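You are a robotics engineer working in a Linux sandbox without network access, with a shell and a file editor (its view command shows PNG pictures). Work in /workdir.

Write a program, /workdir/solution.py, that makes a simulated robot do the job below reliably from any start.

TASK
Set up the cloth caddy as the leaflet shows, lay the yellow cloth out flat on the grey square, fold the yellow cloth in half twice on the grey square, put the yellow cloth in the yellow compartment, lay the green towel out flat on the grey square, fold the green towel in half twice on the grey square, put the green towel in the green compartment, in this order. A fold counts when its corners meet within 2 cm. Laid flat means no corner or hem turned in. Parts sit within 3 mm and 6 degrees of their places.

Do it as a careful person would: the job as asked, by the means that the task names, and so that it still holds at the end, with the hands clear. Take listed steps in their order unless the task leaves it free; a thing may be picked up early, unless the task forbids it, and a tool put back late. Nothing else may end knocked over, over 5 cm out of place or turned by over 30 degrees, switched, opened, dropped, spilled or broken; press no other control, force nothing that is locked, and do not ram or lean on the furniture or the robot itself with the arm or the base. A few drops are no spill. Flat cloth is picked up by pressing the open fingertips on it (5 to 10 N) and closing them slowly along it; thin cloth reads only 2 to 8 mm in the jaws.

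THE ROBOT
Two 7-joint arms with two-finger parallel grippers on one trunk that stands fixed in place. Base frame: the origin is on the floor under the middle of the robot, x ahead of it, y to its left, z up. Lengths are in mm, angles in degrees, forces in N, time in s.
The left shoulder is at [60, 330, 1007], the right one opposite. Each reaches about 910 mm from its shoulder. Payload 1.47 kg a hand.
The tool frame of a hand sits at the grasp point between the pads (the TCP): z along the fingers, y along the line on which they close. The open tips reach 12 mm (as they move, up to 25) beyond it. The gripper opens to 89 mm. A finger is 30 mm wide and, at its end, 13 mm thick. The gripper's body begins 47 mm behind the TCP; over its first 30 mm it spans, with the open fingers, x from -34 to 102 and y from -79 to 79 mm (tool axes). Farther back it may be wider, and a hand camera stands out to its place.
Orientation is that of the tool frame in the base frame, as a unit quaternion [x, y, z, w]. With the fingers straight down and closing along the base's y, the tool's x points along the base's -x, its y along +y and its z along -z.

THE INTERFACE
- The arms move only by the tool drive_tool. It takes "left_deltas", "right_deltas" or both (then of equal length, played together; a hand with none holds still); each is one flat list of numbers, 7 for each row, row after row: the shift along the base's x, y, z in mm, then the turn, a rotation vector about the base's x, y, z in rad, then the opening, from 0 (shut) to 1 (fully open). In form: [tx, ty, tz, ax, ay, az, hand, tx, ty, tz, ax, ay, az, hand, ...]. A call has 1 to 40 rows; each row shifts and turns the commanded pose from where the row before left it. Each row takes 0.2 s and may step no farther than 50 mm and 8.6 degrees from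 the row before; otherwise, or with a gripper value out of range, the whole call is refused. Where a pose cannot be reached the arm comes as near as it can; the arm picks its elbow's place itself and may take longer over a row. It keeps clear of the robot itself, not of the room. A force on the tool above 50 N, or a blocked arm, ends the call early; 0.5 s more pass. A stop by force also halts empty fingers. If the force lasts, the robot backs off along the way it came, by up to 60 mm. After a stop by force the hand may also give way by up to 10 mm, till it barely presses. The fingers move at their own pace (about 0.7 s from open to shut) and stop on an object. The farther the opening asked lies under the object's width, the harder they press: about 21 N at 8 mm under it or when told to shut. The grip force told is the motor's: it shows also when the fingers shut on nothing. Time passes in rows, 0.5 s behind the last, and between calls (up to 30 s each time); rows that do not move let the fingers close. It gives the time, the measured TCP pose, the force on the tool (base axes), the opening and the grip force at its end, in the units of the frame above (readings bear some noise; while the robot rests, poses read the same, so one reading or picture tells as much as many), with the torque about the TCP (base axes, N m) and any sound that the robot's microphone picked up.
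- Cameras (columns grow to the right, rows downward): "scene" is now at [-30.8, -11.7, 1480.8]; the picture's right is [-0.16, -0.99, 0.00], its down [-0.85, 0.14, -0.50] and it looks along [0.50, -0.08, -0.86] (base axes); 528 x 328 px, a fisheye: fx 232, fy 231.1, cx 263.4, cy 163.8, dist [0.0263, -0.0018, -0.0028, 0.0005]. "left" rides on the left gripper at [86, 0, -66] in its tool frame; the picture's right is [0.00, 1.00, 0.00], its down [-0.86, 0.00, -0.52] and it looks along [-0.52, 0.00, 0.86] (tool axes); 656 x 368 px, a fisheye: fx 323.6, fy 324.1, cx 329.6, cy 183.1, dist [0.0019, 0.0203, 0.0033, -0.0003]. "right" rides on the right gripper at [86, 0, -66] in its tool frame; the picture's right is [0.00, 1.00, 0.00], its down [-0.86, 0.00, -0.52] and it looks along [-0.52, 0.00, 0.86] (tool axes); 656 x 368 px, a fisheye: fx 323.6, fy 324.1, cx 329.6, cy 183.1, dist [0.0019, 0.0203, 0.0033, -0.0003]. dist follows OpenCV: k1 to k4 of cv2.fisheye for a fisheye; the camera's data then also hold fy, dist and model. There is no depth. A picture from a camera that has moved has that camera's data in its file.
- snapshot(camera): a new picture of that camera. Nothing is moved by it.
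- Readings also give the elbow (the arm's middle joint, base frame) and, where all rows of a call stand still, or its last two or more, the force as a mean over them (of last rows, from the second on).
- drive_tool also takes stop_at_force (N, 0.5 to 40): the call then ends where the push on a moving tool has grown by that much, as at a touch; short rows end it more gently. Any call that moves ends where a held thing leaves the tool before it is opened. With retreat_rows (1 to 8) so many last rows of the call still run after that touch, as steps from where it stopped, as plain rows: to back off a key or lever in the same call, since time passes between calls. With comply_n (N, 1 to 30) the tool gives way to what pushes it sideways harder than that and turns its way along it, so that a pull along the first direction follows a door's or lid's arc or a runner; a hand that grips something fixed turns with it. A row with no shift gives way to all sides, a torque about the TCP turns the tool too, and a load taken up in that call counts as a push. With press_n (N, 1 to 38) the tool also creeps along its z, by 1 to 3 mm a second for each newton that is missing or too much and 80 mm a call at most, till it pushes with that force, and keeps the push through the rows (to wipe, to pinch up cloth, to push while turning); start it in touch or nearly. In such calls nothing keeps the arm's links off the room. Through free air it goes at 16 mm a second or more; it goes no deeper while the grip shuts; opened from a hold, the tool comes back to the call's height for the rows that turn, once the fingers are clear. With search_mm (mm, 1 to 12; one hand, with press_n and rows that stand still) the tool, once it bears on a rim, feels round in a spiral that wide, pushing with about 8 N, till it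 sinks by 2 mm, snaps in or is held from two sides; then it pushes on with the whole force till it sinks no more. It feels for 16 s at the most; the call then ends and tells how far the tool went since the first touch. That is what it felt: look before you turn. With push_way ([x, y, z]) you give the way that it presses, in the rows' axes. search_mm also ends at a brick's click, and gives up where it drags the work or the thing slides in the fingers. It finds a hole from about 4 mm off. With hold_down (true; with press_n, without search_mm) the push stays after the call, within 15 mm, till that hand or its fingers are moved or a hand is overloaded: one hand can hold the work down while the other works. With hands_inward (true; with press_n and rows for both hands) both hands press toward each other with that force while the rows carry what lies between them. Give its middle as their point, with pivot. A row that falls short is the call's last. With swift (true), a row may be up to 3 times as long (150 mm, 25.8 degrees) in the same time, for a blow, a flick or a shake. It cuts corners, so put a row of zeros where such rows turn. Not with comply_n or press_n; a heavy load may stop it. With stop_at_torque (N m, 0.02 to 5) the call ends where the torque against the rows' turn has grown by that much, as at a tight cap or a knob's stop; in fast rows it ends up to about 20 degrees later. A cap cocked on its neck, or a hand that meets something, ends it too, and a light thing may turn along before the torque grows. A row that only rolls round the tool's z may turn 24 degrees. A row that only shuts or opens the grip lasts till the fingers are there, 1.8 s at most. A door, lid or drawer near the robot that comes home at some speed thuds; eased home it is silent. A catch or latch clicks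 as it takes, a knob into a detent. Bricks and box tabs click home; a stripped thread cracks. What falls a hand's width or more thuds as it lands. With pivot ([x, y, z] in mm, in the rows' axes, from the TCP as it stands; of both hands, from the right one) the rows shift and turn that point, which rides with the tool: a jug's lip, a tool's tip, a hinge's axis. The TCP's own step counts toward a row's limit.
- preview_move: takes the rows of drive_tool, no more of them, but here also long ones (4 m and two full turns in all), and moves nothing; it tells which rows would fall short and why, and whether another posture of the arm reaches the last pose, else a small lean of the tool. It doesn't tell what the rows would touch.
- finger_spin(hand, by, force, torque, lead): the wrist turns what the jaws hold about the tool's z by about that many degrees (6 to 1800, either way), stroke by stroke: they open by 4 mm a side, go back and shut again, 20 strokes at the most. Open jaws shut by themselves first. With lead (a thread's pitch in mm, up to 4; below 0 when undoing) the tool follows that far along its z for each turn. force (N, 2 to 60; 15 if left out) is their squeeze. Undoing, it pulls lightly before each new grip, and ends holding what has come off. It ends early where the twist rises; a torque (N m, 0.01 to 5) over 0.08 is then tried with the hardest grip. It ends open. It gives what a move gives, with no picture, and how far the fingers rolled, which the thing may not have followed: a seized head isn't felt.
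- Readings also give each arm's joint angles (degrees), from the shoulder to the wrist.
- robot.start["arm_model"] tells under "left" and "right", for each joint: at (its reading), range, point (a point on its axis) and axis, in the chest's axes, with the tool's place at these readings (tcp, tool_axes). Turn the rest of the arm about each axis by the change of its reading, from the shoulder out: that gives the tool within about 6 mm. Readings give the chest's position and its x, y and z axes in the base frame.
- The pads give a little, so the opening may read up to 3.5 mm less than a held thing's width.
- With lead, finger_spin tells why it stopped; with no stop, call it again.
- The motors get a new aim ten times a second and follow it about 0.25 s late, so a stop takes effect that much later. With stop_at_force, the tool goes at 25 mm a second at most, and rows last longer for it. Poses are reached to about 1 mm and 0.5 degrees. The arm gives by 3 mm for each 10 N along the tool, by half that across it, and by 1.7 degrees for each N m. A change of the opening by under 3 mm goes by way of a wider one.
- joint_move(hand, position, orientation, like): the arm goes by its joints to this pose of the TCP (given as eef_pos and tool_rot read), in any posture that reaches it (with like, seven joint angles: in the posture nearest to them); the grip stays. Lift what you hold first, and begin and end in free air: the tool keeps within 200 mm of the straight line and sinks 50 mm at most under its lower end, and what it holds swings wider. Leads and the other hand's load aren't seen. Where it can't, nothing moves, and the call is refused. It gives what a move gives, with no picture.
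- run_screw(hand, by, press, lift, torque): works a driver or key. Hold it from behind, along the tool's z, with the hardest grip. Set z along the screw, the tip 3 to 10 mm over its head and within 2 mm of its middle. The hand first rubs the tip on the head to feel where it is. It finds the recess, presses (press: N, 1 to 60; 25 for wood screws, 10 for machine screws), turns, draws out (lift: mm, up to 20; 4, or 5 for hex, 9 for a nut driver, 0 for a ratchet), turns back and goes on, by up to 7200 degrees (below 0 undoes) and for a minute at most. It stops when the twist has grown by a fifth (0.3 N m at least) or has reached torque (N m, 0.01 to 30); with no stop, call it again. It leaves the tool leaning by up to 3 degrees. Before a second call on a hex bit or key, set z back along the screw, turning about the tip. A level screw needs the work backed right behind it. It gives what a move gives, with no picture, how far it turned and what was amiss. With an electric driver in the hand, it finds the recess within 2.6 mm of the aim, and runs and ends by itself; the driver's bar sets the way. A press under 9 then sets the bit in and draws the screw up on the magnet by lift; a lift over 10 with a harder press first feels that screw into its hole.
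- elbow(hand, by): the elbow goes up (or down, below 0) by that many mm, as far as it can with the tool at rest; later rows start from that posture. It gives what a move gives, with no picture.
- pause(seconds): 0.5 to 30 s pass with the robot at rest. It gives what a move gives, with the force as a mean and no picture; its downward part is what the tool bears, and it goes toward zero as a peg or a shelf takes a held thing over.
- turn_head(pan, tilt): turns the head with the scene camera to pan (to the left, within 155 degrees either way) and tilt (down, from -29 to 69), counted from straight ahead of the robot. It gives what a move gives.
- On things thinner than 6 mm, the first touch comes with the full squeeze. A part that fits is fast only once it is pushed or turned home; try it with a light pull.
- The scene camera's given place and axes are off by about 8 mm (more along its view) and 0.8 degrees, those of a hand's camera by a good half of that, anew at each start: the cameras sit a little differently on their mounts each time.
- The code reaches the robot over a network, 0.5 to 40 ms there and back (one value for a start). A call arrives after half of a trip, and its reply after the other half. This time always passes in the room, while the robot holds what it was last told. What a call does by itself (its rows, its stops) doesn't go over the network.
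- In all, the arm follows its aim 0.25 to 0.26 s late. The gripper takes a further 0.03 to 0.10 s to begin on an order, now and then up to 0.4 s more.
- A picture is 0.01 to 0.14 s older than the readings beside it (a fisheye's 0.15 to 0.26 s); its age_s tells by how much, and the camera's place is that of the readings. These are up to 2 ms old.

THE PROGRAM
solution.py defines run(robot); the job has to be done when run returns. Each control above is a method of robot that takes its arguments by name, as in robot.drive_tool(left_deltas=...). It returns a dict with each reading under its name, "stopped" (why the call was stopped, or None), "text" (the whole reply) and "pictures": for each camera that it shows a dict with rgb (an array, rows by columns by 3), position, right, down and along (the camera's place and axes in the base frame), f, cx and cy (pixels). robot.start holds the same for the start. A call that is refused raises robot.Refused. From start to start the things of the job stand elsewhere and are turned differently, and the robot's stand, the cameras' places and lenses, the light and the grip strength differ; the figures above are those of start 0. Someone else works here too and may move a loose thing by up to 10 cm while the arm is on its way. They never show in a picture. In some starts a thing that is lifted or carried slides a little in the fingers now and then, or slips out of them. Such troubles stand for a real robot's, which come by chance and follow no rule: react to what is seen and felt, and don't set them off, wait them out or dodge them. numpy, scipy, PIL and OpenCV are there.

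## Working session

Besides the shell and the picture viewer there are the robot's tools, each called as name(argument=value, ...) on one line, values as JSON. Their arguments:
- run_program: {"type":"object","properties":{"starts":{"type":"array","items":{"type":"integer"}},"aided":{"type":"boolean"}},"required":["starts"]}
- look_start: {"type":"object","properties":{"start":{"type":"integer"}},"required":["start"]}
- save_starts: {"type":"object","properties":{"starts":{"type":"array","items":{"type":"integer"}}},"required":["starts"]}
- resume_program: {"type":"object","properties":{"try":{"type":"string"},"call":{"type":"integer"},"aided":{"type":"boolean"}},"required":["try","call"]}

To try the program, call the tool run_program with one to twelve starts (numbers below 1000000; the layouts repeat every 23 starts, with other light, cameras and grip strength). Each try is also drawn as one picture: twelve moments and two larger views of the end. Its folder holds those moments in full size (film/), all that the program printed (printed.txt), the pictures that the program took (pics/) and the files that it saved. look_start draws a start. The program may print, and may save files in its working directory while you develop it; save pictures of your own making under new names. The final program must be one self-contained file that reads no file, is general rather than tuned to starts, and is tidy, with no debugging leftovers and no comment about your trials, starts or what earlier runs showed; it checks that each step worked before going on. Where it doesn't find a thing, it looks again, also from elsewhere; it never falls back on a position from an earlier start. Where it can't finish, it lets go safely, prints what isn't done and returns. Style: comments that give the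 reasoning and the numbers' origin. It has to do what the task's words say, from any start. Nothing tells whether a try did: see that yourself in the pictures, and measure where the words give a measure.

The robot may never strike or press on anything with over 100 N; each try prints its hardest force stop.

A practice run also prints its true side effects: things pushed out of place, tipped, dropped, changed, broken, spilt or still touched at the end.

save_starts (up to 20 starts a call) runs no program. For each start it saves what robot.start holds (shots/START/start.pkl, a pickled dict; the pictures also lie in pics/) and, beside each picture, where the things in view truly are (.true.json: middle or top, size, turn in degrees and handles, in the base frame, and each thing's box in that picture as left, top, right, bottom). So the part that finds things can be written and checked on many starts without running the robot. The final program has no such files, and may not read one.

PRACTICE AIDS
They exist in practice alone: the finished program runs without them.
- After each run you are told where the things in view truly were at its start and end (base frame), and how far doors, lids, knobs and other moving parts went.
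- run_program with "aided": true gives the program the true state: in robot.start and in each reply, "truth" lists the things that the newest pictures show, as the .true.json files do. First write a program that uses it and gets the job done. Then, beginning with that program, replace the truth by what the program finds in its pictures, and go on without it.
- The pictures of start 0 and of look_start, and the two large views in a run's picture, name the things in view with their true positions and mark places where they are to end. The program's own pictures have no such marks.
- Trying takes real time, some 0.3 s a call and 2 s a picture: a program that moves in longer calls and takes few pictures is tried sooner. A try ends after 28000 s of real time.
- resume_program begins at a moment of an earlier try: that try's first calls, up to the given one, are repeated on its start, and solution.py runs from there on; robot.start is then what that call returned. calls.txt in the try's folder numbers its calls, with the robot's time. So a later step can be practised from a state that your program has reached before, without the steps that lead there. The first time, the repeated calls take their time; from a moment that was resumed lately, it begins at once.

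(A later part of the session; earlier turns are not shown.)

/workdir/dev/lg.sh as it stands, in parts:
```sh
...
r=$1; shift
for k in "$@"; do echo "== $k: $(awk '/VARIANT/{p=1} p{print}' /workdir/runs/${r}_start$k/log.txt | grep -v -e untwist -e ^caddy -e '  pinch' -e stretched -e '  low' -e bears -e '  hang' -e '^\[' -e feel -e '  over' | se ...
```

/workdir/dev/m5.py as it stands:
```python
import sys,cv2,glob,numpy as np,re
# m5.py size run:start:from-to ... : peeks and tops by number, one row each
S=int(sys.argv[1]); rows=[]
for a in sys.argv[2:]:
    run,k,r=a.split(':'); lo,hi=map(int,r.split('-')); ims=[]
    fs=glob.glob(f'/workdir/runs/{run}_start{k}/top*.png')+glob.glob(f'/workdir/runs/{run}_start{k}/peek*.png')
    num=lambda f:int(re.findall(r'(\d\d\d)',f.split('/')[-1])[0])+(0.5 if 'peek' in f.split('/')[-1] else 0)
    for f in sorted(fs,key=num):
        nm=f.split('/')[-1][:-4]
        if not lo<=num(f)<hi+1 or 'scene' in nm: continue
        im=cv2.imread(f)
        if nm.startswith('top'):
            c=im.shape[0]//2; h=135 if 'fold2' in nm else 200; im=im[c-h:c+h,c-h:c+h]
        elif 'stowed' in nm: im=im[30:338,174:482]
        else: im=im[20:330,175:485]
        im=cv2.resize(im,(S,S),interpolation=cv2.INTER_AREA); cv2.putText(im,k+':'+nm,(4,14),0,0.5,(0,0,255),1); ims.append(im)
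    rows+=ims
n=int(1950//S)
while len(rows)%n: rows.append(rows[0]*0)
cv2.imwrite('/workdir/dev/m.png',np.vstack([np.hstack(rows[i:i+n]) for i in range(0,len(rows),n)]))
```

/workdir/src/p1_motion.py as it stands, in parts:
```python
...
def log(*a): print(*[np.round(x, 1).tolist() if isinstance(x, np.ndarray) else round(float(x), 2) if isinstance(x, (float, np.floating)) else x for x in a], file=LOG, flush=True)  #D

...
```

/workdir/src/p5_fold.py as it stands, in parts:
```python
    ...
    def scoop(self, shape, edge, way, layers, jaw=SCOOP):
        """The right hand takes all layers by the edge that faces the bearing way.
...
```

View /workdir/dev/m.png

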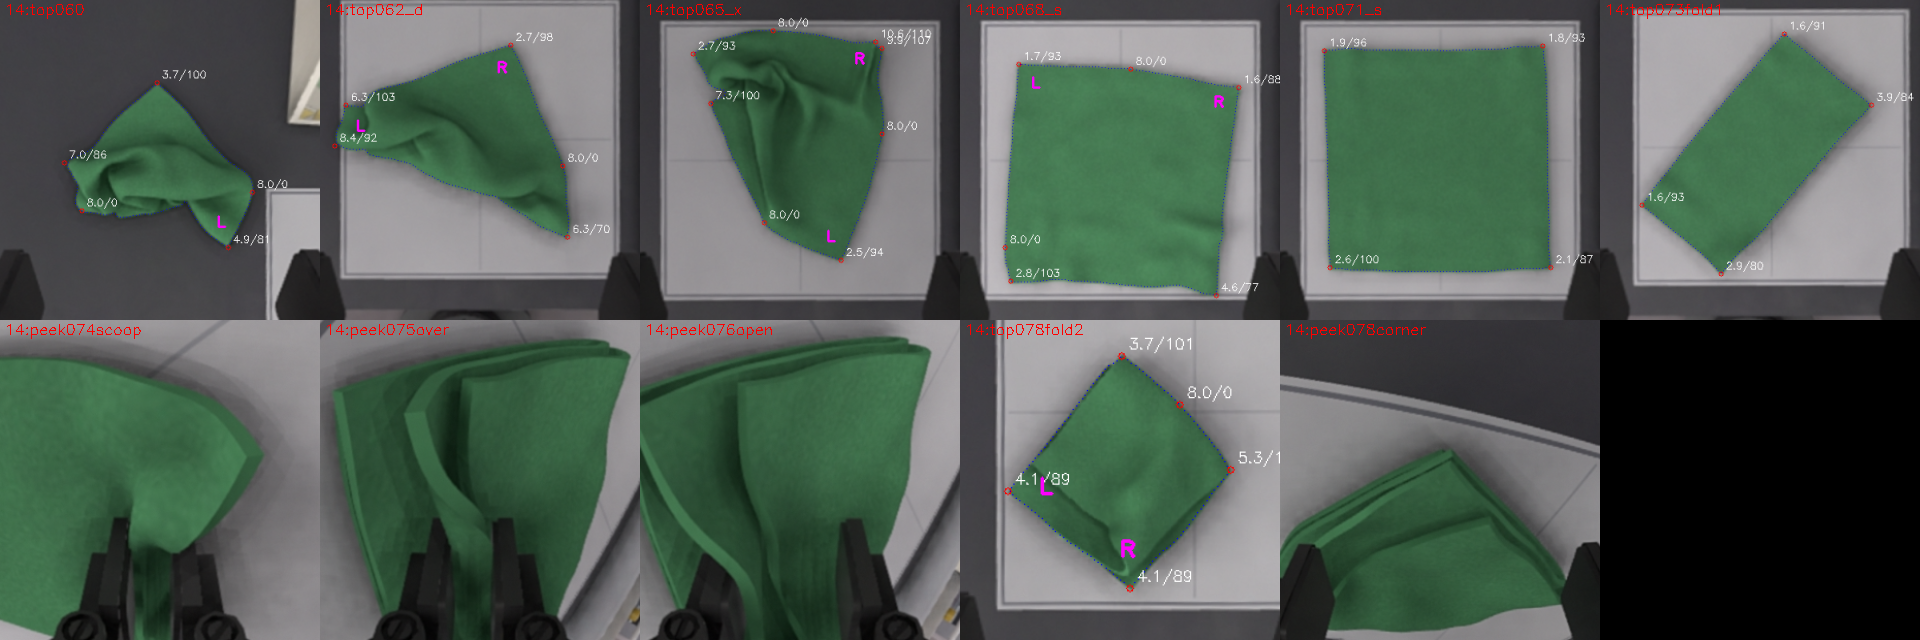

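```bash
cd /workdir; for r in 026 027 028; do for d in runs/${r}_*; do grep -E 'bears|scoop|neat 4|FLAT|over' $d/log.txt | sed -E 's/FLAT (yellow|green).*/\n\1/; s/ +bears ([0-9.]+) off /b\1:/; s/ +scoop /S/; s/ open / /; s/ +neat 4/N/; s/ +over/o/' | tr '\n' ' ' | sed -E "s/ (yellow|green)/\n${d##*/} \1/g" | sed -E 's/(N [^N]*)( N .*)/\1/' | cut -c1-200; echo; done; done | grep -v '^$' | grep S
```

```text
027_start1 green look 064fold1 t 595.0 cover 0.51 centre [589.8, -89.3] sides [138.0, 278.0, 135.9, 275.7] fill 1.02 seams 0 oblong [281.2, 143.0, 140.5] b5.85:0.41 sunk -1.35 [-1.8, -0.8, 7.9] S46 12
027_start10 yellow look 022fold1 t 174.6 cover 0.51 centre [592.3, -37.4] sides [130.5, 279.4, 135.7, 273.9] fill 1.04 seams 0 oblong [282.2, 139.3, 139.9] b2.99:-0.25 sunk -1.99 [-1.2, -1.6, 7.2] S46
027_start10 green look 039fold1 t 336.5 cover 0.5 centre [596.4, -33.9] sides [132.9, 279.9, 132.9, 274.6] fill 1.03 seams 0 oblong [282.4, 139.4, 140.4] b5.85:0.23 sunk -3.09 [-3.4, -1.2, 8.5] S56 12
027_start11 yellow look 030fold1 t 305.3 cover 0.5 centre [593.9, -87.1] sides [129.8, 274.4, 133.0, 272.7] fill 1.05 seams 59 oblong [278.5, 138.6, 140.3] b2.99:-0.35 sunk -1.69 [-3.4, -1.5, 8.5] S46
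027_start2 yellow look 029fold1 t 257.2 cover 0.5 centre [592.7, -35.8] sides [133.7, 272.3, 134.8, 271.1] fill 1.04 seams 0 oblong [275.9, 139.2, 139.6] b2.99:-0.47 sunk -0.75 [-2.5, -1.5, 8.5] S36 3
027_start3 yellow look 021fold1 t 163.3 cover 0.5 centre [592.4, -40.6] sides [133.3, 280.1, 134.1, 270.4] fill 1.04 seams 0 oblong [281.7, 138.5, 140.6] b2.99:-0.1 sunk -1.79 [-1.4, -1.1, 7.7] S46 8.
027_start4 yellow look 021fold1 t 181.1 cover 0.5 centre [594.7, -39.5] sides [132.6, 273.6, 133.1, 272.3] fill 1.04 seams 13 oblong [277.8, 138.3, 140.6] b2.99:-0.13 sunk -1.59 [-1.4, -1.9, 7.4] S46 
027_start5 yellow look 024fold1 t 195.9 cover 0.49 centre [592.9, 34.3] sides [133.9, 272.6, 133.0, 269.5] fill 1.03 seams 0 oblong [275.1, 138.8, 139.9] b2.99:-0.33 sunk -1.69 [-3.1, -3.7, 7.5] S46 7
027_start6 yellow look 034fold1 t 342.5 cover 0.5 centre [591.2, -85.5] sides [129.7, 276.4, 133.1, 273.8] fill 1.05 seams 12 oblong [279.0, 138.4, 140.2] b2.99:-0.39 sunk -0.65 [-2.2, -1.3, 8.3] S36 
027_start7 yellow look 031fold1 t 291.6 cover 0.5 centre [593.7, -40.8] sides [132.8, 275.7, 124.3, 268.7] fill 1.08 seams 142 oblong [280.5, 139.0, 139.3] b2.99:-0.32 sunk -0.65 [-3.0, -3.5, 9.4] S36
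027_start8 yellow look 031fold1 t 322.0 cover 0.5 centre [593.9, -39.5] sides [116.6, 271.9, 127.8, 275.2] fill 1.12 seams 228 oblong [280.0, 137.2, 139.5] b2.99:-0.05 sunk -0.85 [-2.1, -1.8, 8.3] S36
027_start9 yellow look 026fold1 t 209.6 cover 0.5 centre [591.2, -42.6] sides [129.1, 276.0, 134.0, 272.4] fill 1.05 seams 103 oblong [279.1, 138.2, 138.7] b2.99:-0.25 sunk -1.69 [-1.6, -1.7, 8.7] S46
   STOP 106 stopped in row 4 (right hand): it sank and bears again, or is held from two sides; the commanded pose is now the measured one look 029 t 222.2 cover 0.35 centre [532.0, 223.8] sides [131.6
028_start12 yellow look 075fold1 t 787.8 cover 0.5 centre [593.8, -83.2] sides [130.8, 275.3, 131.9, 274.5] fill 1.04 seams 301 oblong [278.6, 139.1, 140.5] b2.2:0.19 S46 3.9 3.6 look 078fold1 t 804.5
028_start12 yellow look 105fold1 t 1029.5 cover 0.5 centre [593.8, -85.9] sides [131.3, 271.5, 131.9, 274.4] fill 1.05 seams 210 oblong [278.5, 136.9, 139.9] b2.2:0.13 S46 12.8 12.8 o 12.9 look 110fol
   STOP 79 stopped in row 4 (right hand): it sank and bears again, or is held from two sides; the commanded pose is now the measured one    STOP 106 stopped in row 4 (right hand): it sank and bears ag
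028_start13 yellow look 034fold1 t 327.1 cover 0.5 centre [596.0, -33.6] sides [134.0, 278.4, 133.2, 270.3] fill 1.03 seams 0 oblong [280.7, 138.2, 139.9] b2.2:0.08 S46 6.8 6.4 o 6.0 look 039fold2 t 3
028_start13 yellow look 065fold1 t 631.6 cover 0.5 centre [601.5, -41.1] sides [132.1, 272.3, 122.1, 270.0] fill 1.1 seams 36 oblong [284.4, 138.6, 140.2] b2.2:0.33 S46 2.8 2.8 look 068fold1 t 646.8 c
   STOP 109 stopped in row 4 (right hand): it sank and bears again, or is held from two sides; the commanded pose is now the measured one look 028 t 219.9 cover 0.38 centre [523.7, 228.1] sides [138.7
028_start14 yellow look 042fold1 t 378.0 cover 0.5 centre [593.7, -32.0] sides [133.9, 273.3, 133.7, 271.8] fill 1.03 seams 0 oblong [278.1, 138.3, 140.5] b2.2:0.15 S46 7.1 7.1 o 6.0 look 047fold2 t 4
028_start14 green look 073fold1 t 629.1 cover 0.51 centre [597.1, -34.1] sides [138.1, 279.8, 129.9, 275.7] fill 1.04 seams 0 oblong [281.7, 141.9, 139.1] b6.6:0.19 S46 12.5 12.0 o 12.8 look 078fold2 
   STOP 77 stopped in row 4 (right hand): it sank and bears again, or is held from two sides; the commanded pose is now the measured one    STOP 102 stopped in row 4 (right hand): it sank and bears ag
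028_start16 yellow look 043fold1 t 431.0 cover 0.5 centre [591.5, 63.4] sides [134.5, 273.7, 135.6, 270.5] fill 1.03 seams 0 oblong [276.7, 138.6, 140.2] b2.2:-0.04 S46 5.6 5.6 o 4.9 look 048fold2 t 4
   STOP 82 stopped in row 4 (right hand): it sank and bears again, or is held from two sides; the commanded pose is now the measured one    STOP 109 stopped in row 4 (right hand): it sank and bears ag
028_start18 yellow look 034fold1 t 322.4 cover 0.5 centre [591.2, -36.7] sides [133.7, 270.9, 128.9, 271.1] fill 1.06 seams 0 oblong [277.6, 139.0, 140.1] b2.2:-0.31 S46 7.0 5.0 o 4.8 look 039fold2 t 
   STOP 110 stopped in row 4 (right hand): it sank and bears again, or is held from two sides; the commanded pose is now the measured one look 028 t 231.5 cover 0.35 centre [539.6, 159.1] sides [145.4
028_start19 yellow look 063fold1 t 667.1 cover 0.49 centre [590.5, -82.2] sides [130.2, 272.4, 130.8, 272.3] fill 1.05 seams 64 oblong [276.9, 138.0, 140.6] b2.2:0.18 S46 6.8 6.4 o 5.5 look 068fold2 t
   STOP 78 stopped in row 4 (right hand): it sank and bears again, or is held from two sides; the commanded pose is now the measured one    STOP 104 stopped in row 4 (right hand): it sank and bears ag
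028_start21 yellow look 037fold1 t 356.6 cover 0.49 centre [593.9, -34.8] sides [130.7, 273.5, 131.9, 271.5] fill 1.04 seams 0 oblong [277.5, 137.6, 140.4] b2.2:-0.07 S46 7.1 6.2 o 6.0 look 042fold2 t
   STOP 79 stopped in row 4 (right hand): it sank and bears again, or is held from two sides; the commanded pose is now the measured one    STOP 147 stopped in row 4 (right hand): it sank and bears ag
   STOP 123 stopped in row 4 (right hand): it sank and bears again, or is held from two sides; the commanded pose is now the measured one    STOP 148 stopped in row 4 (right hand): it sank and bears a
028_start51 yellow look 042fold1 t 454.5 cover 0.5 centre [593.1, 64.3] sides [134.8, 272.4, 135.0, 270.5] fill 1.04 seams 0 oblong [276.0, 139.7, 139.4] b2.2:-0.19 S46 4.9 3.9 look 045fold1 t 470.8 c
028_start51 yellow look 078fold1 t 808.1 cover 0.49 centre [592.9, 62.3] sides [121.9, 270.2, 128.9, 273.6] fill 1.09 seams 145 oblong [276.1, 137.2, 139.8] b2.2:0.27 S46 11.9 11.9 o 11.9 look 083fold
   STOP 107 stopped in row 4 (right hand): it sank and bears again, or is held from two sides; the commanded pose is now the measured one    STOP 133 stopped in row 4 (right hand): it sank and bears a
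028_start52 yellow look 047fold1 t 495.4 cover 0.5 centre [589.6, -88.7] sides [124.7, 274.5, 133.9, 271.9] fill 1.07 seams 29 oblong [277.1, 138.4, 140.5] b2.2:0.05 S46 7.3 6.8 o 6.0 look 052fold2 t 
   STOP 80 stopped in row 4 (right hand): it sank and bears again, or is held from two sides; the commanded pose is now the measured one look 029 t 272.7 cover 0.36 centre [566.9, 175.3] sides [158.2,
028_start53 yellow look 042fold1 t 444.3 cover 0.49 centre [594.3, -34.3] sides [132.7, 272.6, 132.7, 270.3] fill 1.03 seams 26 oblong [276.8, 137.1, 139.5] b2.2:0.27 S46 5.1 4.4 o 4.4 look 047fold2 t
028_start53 yellow look 074fold1 t 785.5 cover 0.5 centre [594.2, -37.0] sides [134.9, 276.3, 132.7, 269.9] fill 1.03 seams 0 oblong [279.2, 138.2, 140.2] b2.2:0.1 S46 12.7 12.7 o 12.9 look 079fold2 t
```

```bash
cd /workdir; cat > dev/sc.py <<'EOF'
import sys,glob,re
for r in sys.argv[1:]:
  for d in sorted(glob.glob(f'/workdir/runs/{r}_*')):
    col=None; out=''
    for l in open(d+'/log.txt'):
        w=l.split()
        if l.startswith('FLAT'): out+=f'\n{d.split("/")[-1]} {w[1][0]}:'
        elif l.startswith('   bears'): out+=f' b{w[1]}:{w[3]}'
        elif l.startswith('  scoop'): out+=' S'+' '.join(x for x in w[1:] if x!='open')
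        elif l.startswith('  over'): out+=' o'+w[1]
        elif l.startswith('  neat 4') and not out.endswith('>'): out+=' <'+' '.join(w[2:])+'>'
    print(out,end='')
EOF
python3 dev/sc.py 026 027 | cut -c1-170; python3 dev/t12.py green fold2 027:0,1,3,4,5,9,10,11 026:0,1,2,3,4,5,6,7,8,9,10,11
```

```text
026_start0 y:
026_start0 y:
026_start1 y:
026_start1 y:
026_start10 y:
026_start11 y:
026_start11 y:
026_start2 y:
026_start3 y:
026_start5 y:
026_start5 y:
026_start6 y:
026_start6 y:
026_start7 y:
026_start8 y:
026_start8 y:
026_start9 y:
026_start9 y:
027_start0 y: b2.99:-0.59 b2.23:-0.34 S36 3.3 3.3 o3.3 b5.75:-0.78 b4.73:-0.93 b3.53:-0.58 b2.77:-0.2 S54 12.8 11.7
027_start0 g: b5.85:0.85 b6.95:-0.21 S46 11.5 10.5 o9.1 b11.25:1.16 b12.55:0.68 b13.44:0.09 S54 20.3 19.5
027_start1 n: b2.99:-0.17 S36 3.6 3.6 o3.1 b3.45:0.41 S62 5.0 4.3
027_start1 g: b5.85:0.41 S46 12.9 12.8 o12.6 b6.75:0.7 S46 17.8 17.2
027_start10 y: b2.99:-0.25 S46 7.0 6.4 o5.8 b5.75:-0.78 b4.74:-1.08 b3.44:-0.47 S54 12.2 11.8
027_start10 g: b5.85:0.23 S56 12.7 9.1 o8.4
027_start11 y: b2.99:-0.35 S46 8.0 8.0 o6.0 b3.45:0.27 S62 7.6 3.5
027_start11 g: b5.85:0.96 b7.1:0.27 S56 11.9 10.0 o8.8 b6.75:0.95 S46 10.5 10.1
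027_start2 y: b2.99:-0.47 S36 3.1 3.1 o3.1 b5.75:-0.58 b5.0:-0.5 b4.35:-0.35 S54 3.5 3.5
027_start2 g: b5.85:0.96 b7.1:0.03 S46 12.9 12.0 o12.4 b11.25:1.32 b12.55:0.59 b13.32:0.1 S54 10.5 9.6
027_start3 y: b2.99:-0.1 S46 8.8 8.4 o5.5 b3.45:0.2 S62 12.5 11.6
027_start3 g: b5.85:0.85 b6.96:0.15 S56 11.6 10.1 o9.5 b6.75:0.93 S46 14.0 9.9
027_start4 y: b2.99:-0.13 S46 6.7 6.2 o5.8 b5.75:-0.8 b4.71:-0.68 b3.83:-0.52 b3.15:-0.55 S54 6.2 4.6
027_start4 g: b5.85:0.54 b6.56:0.27 S56 11.3 9.2 o8.9
027_start5 y: b2.99:-0.33 S46 7.5 7.5 o7.1 b3.45:0.38 S62 7.0 3.1
027_start5 g: b5.85:0.68 b6.74:0.51 b7.4:-0.17 S56 12.0 9.3 o8.4 b6.75:1.0 S46 13.4 13.4
027_start6 y: b2.99:-0.39 S36 5.0 5.0 o5.1 b5.75:-0.18 S54 12.0 11.3
027_start6 g: b5.85:0.96 b7.1:-0.12 S46 12.2 11.2 o10.8 b11.25:0.94 b12.47:0.6 b13.25:0.28 S54 10.4 10.0
027_start7 y: b2.99:-0.32 S36 3.7 2.6 o2.6 b3.45:0.23 S62 6.4 4.0
027_start7 g: b5.85:0.86 b6.97:0.11 S46 10.7 9.3 o8.2 b6.75:0.85 S46 12.2 9.5
027_start8 y: b2.99:-0.05 S36 3.3 2.7 o3.2 b5.75:-0.22 S54 7.8 4.8
027_start8 g: b5.85:1.11 b7.15:0.03 S46 10.3 10.0 o8.9 b11.25:1.26 b12.55:0.62 b13.35:0.18 S54 10.4 10.4
027_start9 y: b2.99:-0.25 S46 11.0 11.0 o10.4 b3.45:0.01 S62 13.0 12.8
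027_start9 g: b5.85:0.83 b6.92:0.13 S56 10.4 9.7 o9.4 b6.75:0.93 S46 11.3 10.7
```

View /workdir/dev/t.png

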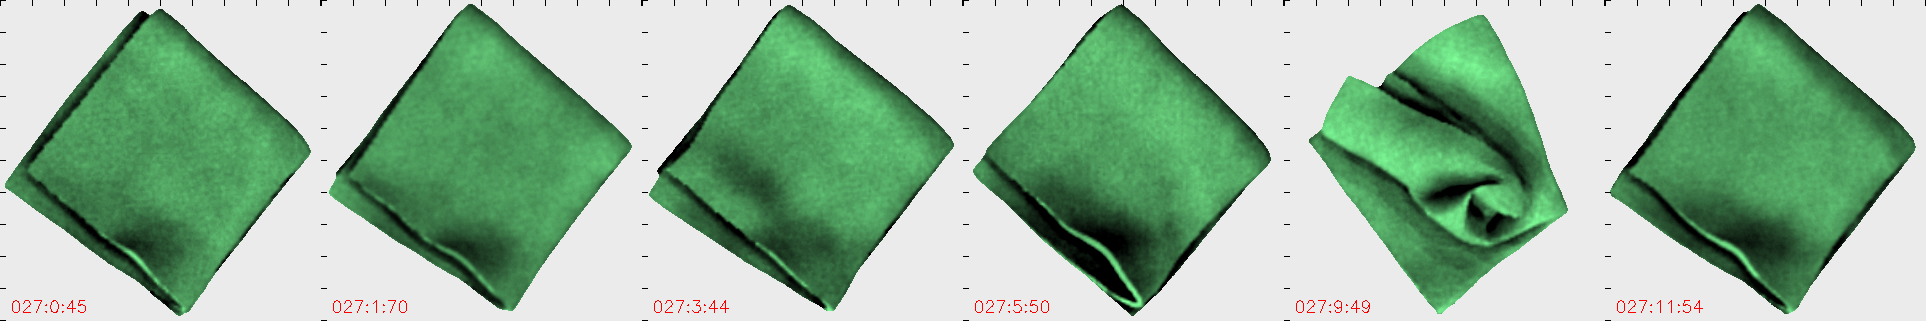

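```bash
cd /workdir; python3 - <<'EOF'
import cv2,glob,numpy as np
fs=[]
for d,idx in (('028_start12',(0,1,-1)),('028_start13',(0,1)),('028_start14',(0,)),('028_start51',(0,-1)),('028_start53',(0,-1)),('028_start18',(0,)),('027_start9',(0,))):
    g=sorted(glob.glob(f'runs/{d}/peek*scoop.png'))
    fs+=[g[i] for i in idx]
ims=[]
for f in fs:
    im=cv2.imread(f)[110:330,215:445]; im=cv2.resize(im,(480,460),interpolation=cv2.INTER_CUBIC); cv2.putText(im,f[5:],(4,16),0,0.55,(0,0,255),1); ims.append(im)
cv2.imwrite('dev/t.png',np.vstack([np.hstack(ims[i:i+4]) for i in range(0,12,4)]))
EOF
```

```text
(no output)
```

View /workdir/dev/t.png

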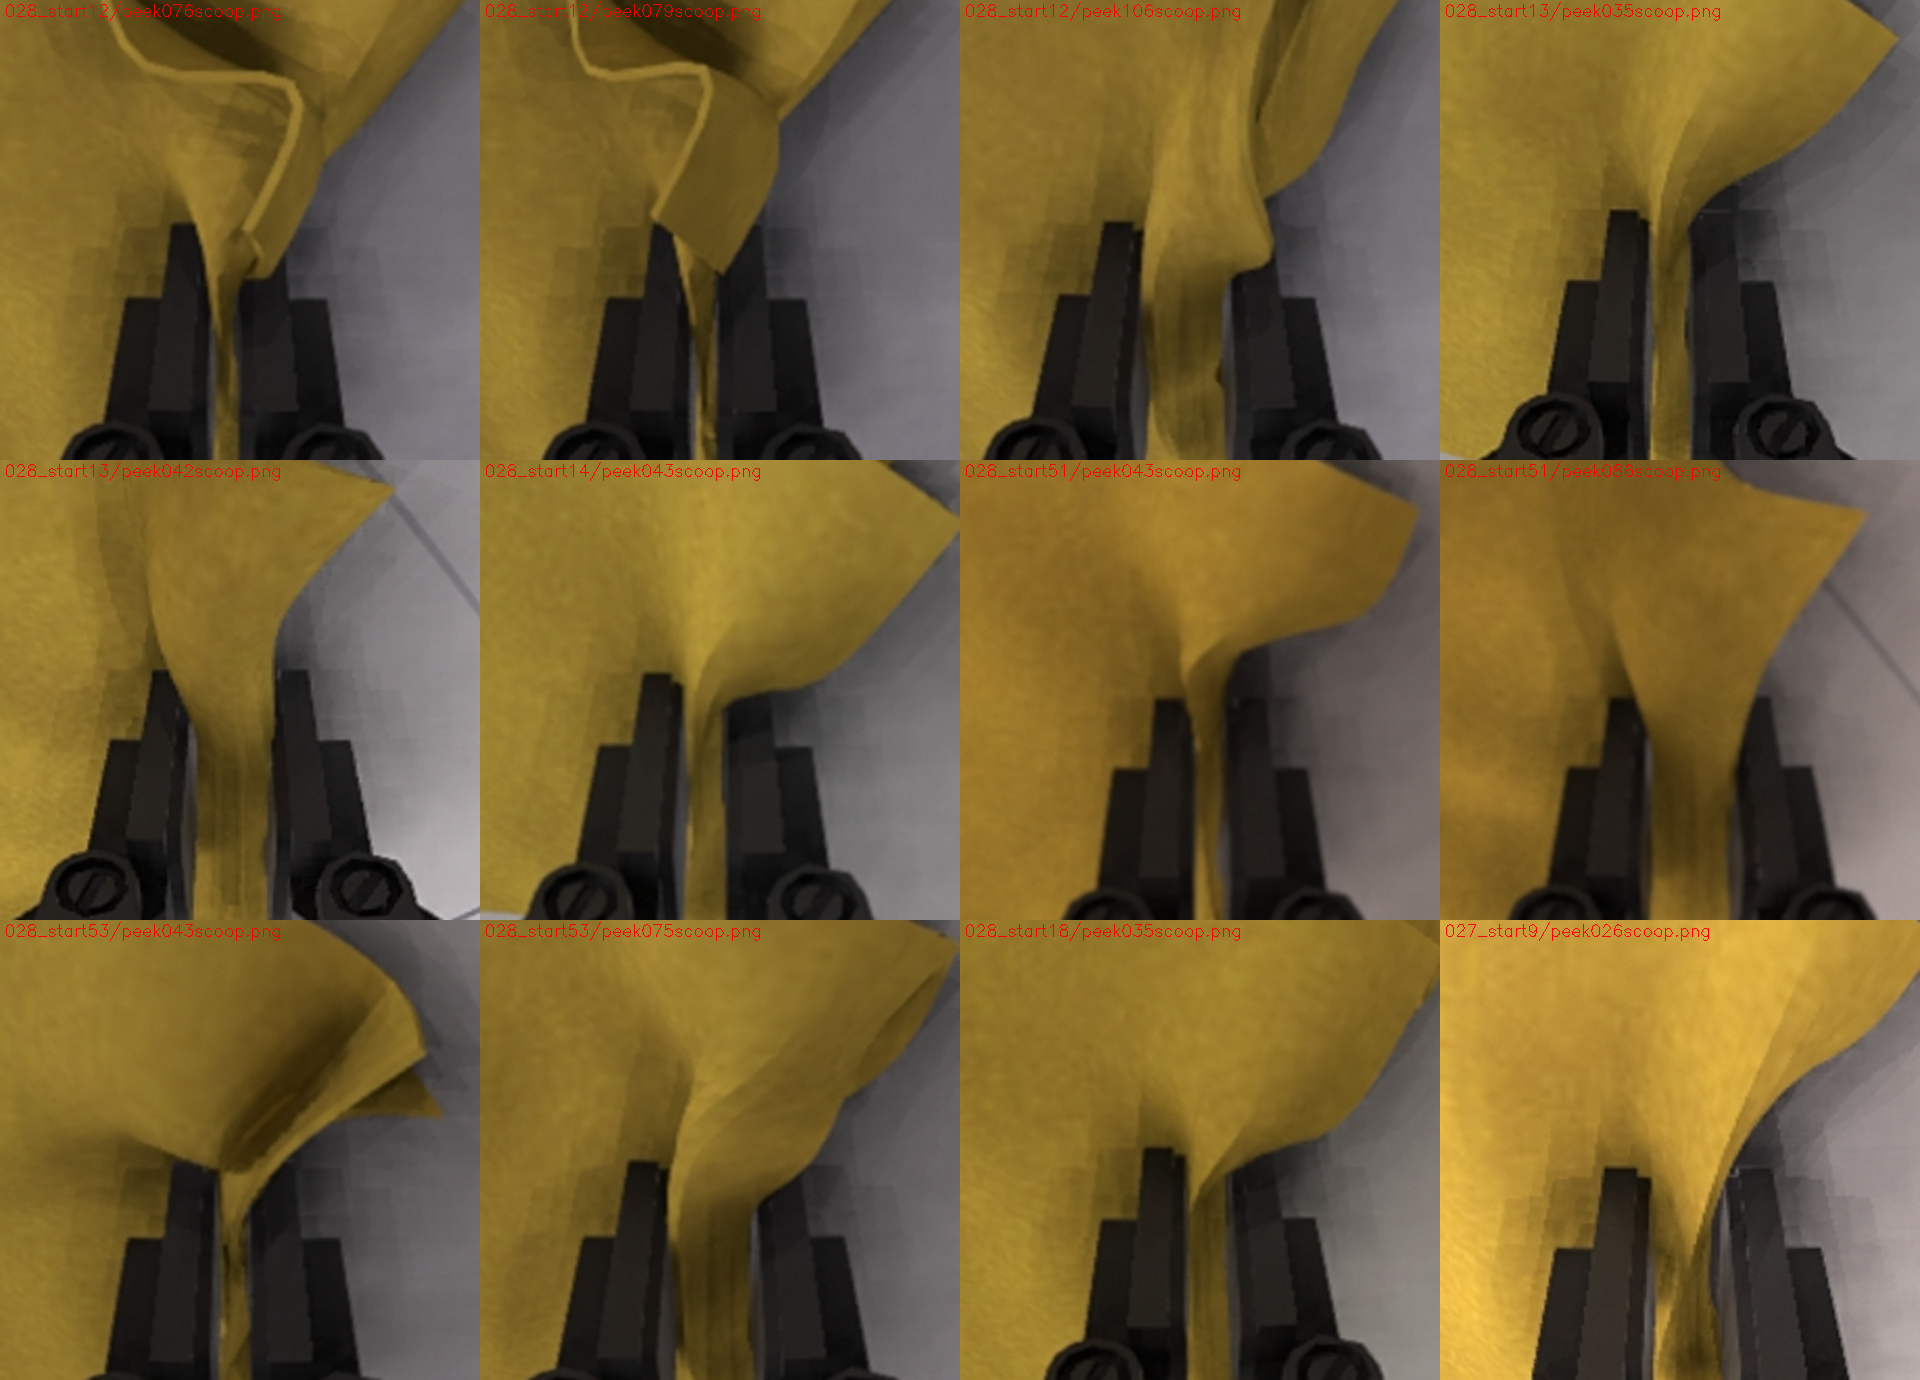

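```bash
cd /workdir; for d in runs/01[79]_* runs/020_* runs/028_*; do echo "${d##*/} sq$(grep -m1 ^mounts $d/log.txt | awk '{print int($3)}') $(grep -E '^  (dip|level|down)' $d/log.txt | head -4 | sed -E 's/\[2[67][0-9.]+, [-0-9.]+, ([0-9.]+)\]/L\1/; s/, /,/g' | tr '\n' ' ' | sed 's/  */ /g')"; done | cut -c1-330
```

```text
017_start23 sq-5  down [-0.5,-0.1,40.3] [-0.2,0.4,-0.7] [-0.02,-0.01,0.04] 
017_start24 sq-106  down [0.5,0.3,0.0] [-0.1,0.9,-0.1] [0.03,0.02,-0.01] down [0.2,-0.5,3.4] [-0.5,0.7,0.6] [0.0,0.01,-0.02] down [-0.7,0.2,-0.8] [0.6,2.2,-1.3] [0.07,-0.02,0.0] down [-0.2,-0.9,4.8] [0.6,-2.9,1.0] [-0.16,-0.02,-0.01] 
017_start25 sq-55  down [0.9,-1.5,41.8] [-0.3,-0.4,-0.4] [-0.07,0.04,0.03] 
017_start28 sq44  down [0.6,-0.3,40.6] [0.3,1.0,0.9] [-0.05,0.01,0.01] 
017_start29 sq-104  down [-0.5,-1.4,40.9] [0.5,0.0,0.7] [-0.06,-0.07,0.02] 
017_start30 sq-54  down [1.9,0.7,41.4] [-0.1,0.5,0.5] [0.09,0.02,-0.01] 
017_start31 sq-56  down [0.8,0.0,41.7] [-0.6,1.2,-0.5] [0.1,0.02,0.03] 
017_start32 sq-55  down [0.9,-0.7,46.9] [1.3,1.2,-0.3] [-0.03,-0.02,-0.02] 
017_start36 sq-55  down [-0.9,4.6,-6.5] [-0.5,0.0,-0.4] [0.02,0.01,-0.01] 
017_start38 sq44  down [1.3,1.0,38.7] [0.1,1.4,0.9] [0.09,0.01,-0.05] 
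017_start40 sq44  down [0.4,-0.6,41.7] [-1.8,0.5,0.7] [-0.02,-0.01,-0.04] 
017_start43 sq44  down [-0.3,-1.1,45.8] [0.3,0.4,0.5] [0.02,0.0,-0.01] down [1.0,-1.0,-5.6] [-1.0,0.1,0.5] [0.04,-0.03,0.04] down [-0.2,1.1,5.4] [0.3,-0.7,0.9] [-0.02,0.04,-0.01] down [-0.5,0.0,-4.5] [0.7,0.5,0.1] [0.01,-0.02,-0.05] 
019_start23 sq-5  dip 0 True [-0.5,-0.3,-9.2] [-0.6,0.2,0.3] [-0.03,0.0,-0.03] level 0 False [-0.3,-0.6,-5.6] L31.3 [-0.4,2.6,-0.3] [0.05,0.0,-0.01] level 0.6 True [-0.7,-0.9,-15.4] L29.0 [-0.8,2.9,-0.4] [0.12,0.05,-0.12] down [-0.6,-2.1,-0.2] [-0.8,0.1,3.5] [0.18,0.02,-0.01] 
019_start24 sq-106  dip 0 True [-0.0,-1.0,-5.3] [-0.4,0.0,1.3] [0.23,0.02,0.0] level 0 True [-0.1,0.3,-13.1] L29.0 [0.6,3.3,0.7] [0.02,0.02,0.01] down [-0.2,-0.7,16.9] [1.1,0.8,0.7] [-0.02,-0.01,-0.01] 
019_start25 sq-54  dip 0 True [-0.5,1.8,-6.8] [0.7,-0.5,-0.9] [0.03,0.05,0.01] level 0 True [-0.9,2.0,-12.2] L29.0 [0.6,1.0,-0.6] [0.01,-0.03,-0.02] down [-0.7,1.8,-0.6] [-0.6,1.5,2.8] [-0.11,-0.01,0.01] 
019_start31 sq-56  dip 0 True [-0.1,-1.0,-5.4] [-1.0,-0.2,-0.3] [0.01,0.0,0.01] level 0 True [-0.2,0.5,-12.6] L29.0 [-0.5,4.1,1.0] [0.04,-0.02,0.02] down [-0.2,-0.2,10.1] [-0.3,1.3,1.2] [0.01,0.07,0.01] 
019_start40 sq44  dip 0 True [-0.8,-0.1,-8.2] [-0.5,1.0,0.7] [-0.03,-0.01,0.01] level 0 False [-1.1,-1.3,-2.5] L33.5 [-0.4,3.1,-0.6] [0.09,0.04,-0.02] level 0.6 True [-0.6,-0.5,-14.1] L29.0 [2.4,2.6,0.9] [0.12,-0.02,-0.06] down [-0.5,-1.7,-0.4] [-0.7,0.2,1.7] [0.2,0.0,0.0] 
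019_start43 sq45  dip 0 True [-0.0,-0.3,-6.9] [2.1,0.2,0.1] [-0.01,-0.13,0.19] level 0 True [0.8,-0.3,-15.1] L29.0 [0.7,-0.3,-0.6] [-0.01,-0.01,0.03] down [1.0,-0.0,0.1] [-0.1,0.4,0.8] [-0.08,-0.03,-0.04] 
020_start43 sq45 
020_start48 sq-55  dip 0 True [-0.6,0.1,-6.9] [2.4,0.1,1.0] [-0.03,-0.15,0.19] level 0 False [-0.5,-0.1,-4.3] L30.1 [0.9,1.2,-0.7] [0.03,0.04,0.02] level 0.6 False [-0.9,-0.4,-3.6] L29.9 [0.5,2.5,1.0] [0.22,-0.04,-0.03] level -0.6 False [0.4,0.1,-7.8] L28.0 [-0.4,1.3,-0.5] [0.05,0.02,0.06] 
020_start51 sq43  dip 0 True [-0.3,0.6,-6.0] [-0.2,0.1,-1.5] [-0.02,-0.01,-0.02] level 0 True [0.0,1.2,-13.4] L29.0 [-0.3,0.7,-1.3] [-0.01,-0.04,-0.02] down [0.0,0.9,-0.3] [-0.5,1.0,1.7] [-0.15,0.02,-0.01] 
020_start52 sq-105  dip 0 False [-1.2,-0.7,-2.0] [0.0,-0.9,-0.6] [-0.01,-0.03,0.04] dip 1.5 True [-0.3,-0.1,-7.3] [0.6,-0.5,-1.3] [-0.02,0.0,-0.01] level 0 False [0.3,-0.6,-5.6] L30.5 [-0.5,3.3,-0.3] [0.08,0.0,-0.04] level 0.6 True [-0.4,-0.3,-14.0] L29.0 [-0.2,1.0,-0.1] [0.0,-0.01,-0.04] 
020_start53 sq-54  dip 0 True [0.7,-0.7,-5.8] [0.0,0.9,-0.8] [-0.02,0.0,-0.04] level 0 False [0.2,0.1,-1.9] L32.2 [-0.3,2.0,-0.8] [0.0,0.06,-0.06] level 0.6 True [-0.2,-1.0,-13.3] L29.0 [1.1,2.7,0.0] [0.13,-0.03,-0.07] down [0.4,-2.3,7.6] [-0.5,1.1,0.8] [0.13,0.01,0.04] 
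020_start61 sq44  dip 0 True [-0.8,-0.6,-5.1] [1.9,0.6,0.2] [-0.01,-0.13,0.13] level 0 False [-1.2,-1.6,-2.8] L31.8 [0.8,3.3,0.0] [0.1,-0.04,0.08] level 0.6 True [-0.2,0.6,-13.9] L29.0 [0.8,2.8,1.9] [0.08,-0.05,-0.03] down [-0.3,-0.8,-0.1] [-0.2,-0.5,1.1] [0.03,-0.01,-0.03] 
028_start12 sq-105  dip 0 True [-0.5,-0.9,-7.6] [0.1,0.0,-0.3] [0.0,-0.02,-0.01] level 0 True [-0.5,0.6,-12.5] L29.0 [0.5,4.0,1.3] [0.04,-0.02,-0.04] down [-0.2,-0.4,2.6] [0.0,0.6,0.5] [0.04,-0.01,-0.02] 
028_start13 sq-54  dip 0 True [-0.6,0.5,-6.0] [-0.3,-0.2,-0.3] [-0.02,0.03,-0.06] level 0 True [-1.0,0.5,-14.2] L29.0 [0.2,0.2,-0.5] [-0.01,-0.01,-0.03] down [-1.0,0.4,0.6] [-1.4,-0.5,3.7] [-0.04,0.02,0.05] 
028_start14 sq-54  dip 0 True [1.0,-0.8,-7.4] [-0.5,-0.4,-0.4] [-0.04,0.01,-0.04] level 0 False [0.6,0.3,-7.8] L29.3 [-0.2,0.0,-0.8] [0.03,-0.01,-0.04] level 0.6 True [0.2,-0.0,-12.6] L29.0 [1.7,2.6,0.7] [0.08,-0.08,-0.16] down [0.6,-1.0,-0.4] [-1.0,0.8,2.7] [0.12,0.01,-0.18] 
028_start16 sq43  dip 0 True [-0.6,0.1,-6.1] [-1.0,0.1,-1.8] [0.02,0.06,-0.03] level 0 False [-0.1,-0.2,-1.2] L32.4 [-0.8,2.1,-0.3] [0.13,0.03,-0.02] level 0.6 True [0.1,-1.1,-14.8] L29.0 [-0.8,2.0,-0.6] [0.07,0.01,-0.04] down [0.0,-2.5,-0.7] [-0.7,0.9,2.7] [0.22,0.02,0.0] 
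028_start17 sq45  dip 0 True [-0.7,-0.3,-6.5] [0.5,-0.6,-0.5] [-0.02,0.0,0.02] level 0 False [-0.5,-0.5,-7.1] L29.4 [1.7,-0.2,0.2] [-0.04,-0.02,-0.05] level 0.6 False [-0.9,1.1,-4.5] L29.2 [0.0,-0.3,0.9] [0.1,-0.01,0.03] level -0.6 False [0.7,0.6,-6.3] L29.0 [0.2,1.3,0.8] [0.03,0.02,0.04] 
028_start18 sq-55  dip 0 True [0.4,-0.3,-7.0] [-0.3,0.8,-1.2] [-0.01,0.04,-0.01] level 0 False [0.6,-0.4,-12.6] L29.2 [0.6,0.4,-0.7] [0.01,-0.01,0.01] level 0.6 False [-1.3,-1.9,-3.6] L31.4 [0.9,-0.6,0.5] [0.03,-0.02,0.05] level -0.6 True [0.9,0.9,-13.1] L29.0 [1.3,0.4,-0.2] [0.0,-0.04,0.27] 
028_start19 sq-106  dip 0 True [-0.2,-0.5,-8.1] [0.5,-0.2,-0.2] [0.05,-0.02,0.0] level 0 True [-0.2,0.3,-14.2] L29.0 [-0.6,3.0,0.5] [0.03,-0.01,-0.03] down [0.2,-0.3,-0.6] [-0.8,2.9,2.6] [-0.21,0.02,-0.02] 
028_start21 sq-54  dip 0 True [-0.3,-0.1,-8.4] [-0.1,0.0,-0.7] [-0.01,-0.02,-0.01] level 0 True [-0.3,0.5,-15.6] L29.0 [0.1,0.9,-0.6] [0.0,-0.01,0.03] down [0.2,-0.1,1.5] [-0.5,-0.5,-0.4] [0.0,-0.02,0.0] 
028_start43 sq45  dip 0 True [0.1,-0.1,-6.1] [2.4,0.3,0.0] [-0.02,-0.13,0.17] level 0 True [0.1,-0.5,-12.5] L29.0 [3.6,0.5,0.3] [-0.02,-0.1,0.09] down [0.1,-0.4,-0.5] [2.6,-0.1,2.3] [-0.1,-0.03,0.05] 
028_start51 sq44  dip 0 True [-0.7,0.6,-7.4] [-0.2,0.4,-0.1] [-0.04,0.01,0.01] level 0 False [-0.5,-0.0,-5.1] L30.6 [0.8,1.9,-1.6] [0.14,-0.02,-0.02] level 0.6 False [-1.3,-1.6,-2.5] L30.5 [-0.8,2.4,1.9] [0.28,0.04,0.02] level -0.6 False [0.2,-1.4,-4.7] L30.3 [-1.7,2.4,0.6] [0.18,0.07,0.05] 
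028_start52 sq-105  dip 0 True [-0.2,-0.0,-7.0] [-0.1,-0.4,0.5] [-0.02,0.0,0.0] level 0 True [0.0,0.4,-13.4] L29.0 [0.5,-0.1,-0.8] [0.02,-0.03,0.02] down [0.3,0.6,-0.8] [0.4,-0.1,-0.6] [0.0,-0.03,-0.01] 
028_start53 sq-54  dip 0 True [0.7,-0.9,-8.5] [0.8,0.2,0.1] [-0.01,0.0,-0.01] level 0 False [0.6,1.1,-9.8] L29.4 [-0.1,2.1,-0.6] [0.14,-0.02,-0.03] level 0.6 False [-0.5,-0.6,-12.9] L29.2 [0.5,1.1,-1.0] [0.05,0.01,-0.05] level -0.6 True [0.2,-0.4,-12.3] L29.0 [0.6,1.0,-0.4] [0.02,-0.05,-0.03] 
```

```bash
cd /workdir; for k in 4 9 10 3 5 11; do echo $k $(ls runs/027_start$k | grep -E 'peek|fold2' | tr '\n' ' '); done | cut -c1-420
```

```text
4 peek021scoop.png peek022arc.png peek023arcscene.png peek024over.png peek025open.png peek027corner.png peek028scoop.png peek030stowed.png peek038scoop.png peek039arc.png peek040arcscene.png peek041over.png peek042open.png top027fold2.png
9 peek026scoop.png peek027arc.png peek028arcscene.png peek029over.png peek030open.png peek032corner.png peek033scoop.png peek035stowed.png peek043scoop.png peek044arc.png peek045arcscene.png peek046over.png peek047open.png peek049corner.png peek050scoop.png peek052stowed.png top032fold2.png top049fold2.png
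10 peek022scoop.png peek023arc.png peek024arcscene.png peek025over.png peek026open.png peek028corner.png peek029scoop.png peek031stowed.png peek039scoop.png peek040arc.png peek041arcscene.png peek042over.png peek043open.png top028fold2.png
3 peek021scoop.png peek022arc.png peek023arcscene.png peek024over.png peek025open.png peek027corner.png peek028scoop.png peek030stowed.png peek038scoop.png peek039arc.png peek040arcscene.png peek041over.png peek042open.png peek044corner.png peek045scoop.png peek047stowed.png top027fold2.png top044fold2.png
5 peek024scoop.png peek025arc.png peek026arcscene.png peek027over.png peek028open.png peek030corner.png peek031scoop.png peek033stowed.png peek044scoop.png peek045arc.png peek046arcscene.png peek047over.png peek048open.png peek050corner.png peek051scoop.png peek053stowed.png top030fold2.png top050fold2.png
11 peek030scoop.png peek031arc.png peek032arcscene.png peek033over.png peek034open.png peek036corner.png peek037scoop.png peek039stowed.png peek048scoop.png peek049arc.png peek050arcscene.png peek051over.png peek052open.png peek054corner.png peek055scoop.png peek057stowed.png top036fold2.png top054fold2.png
```

```bash
cd /workdir; python3 dev/m5.py 320 027:4:38-43 027:9:43-49 027:10:39-44 027:3:38-44 027:5:44-50
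```

```text
(no output)
```

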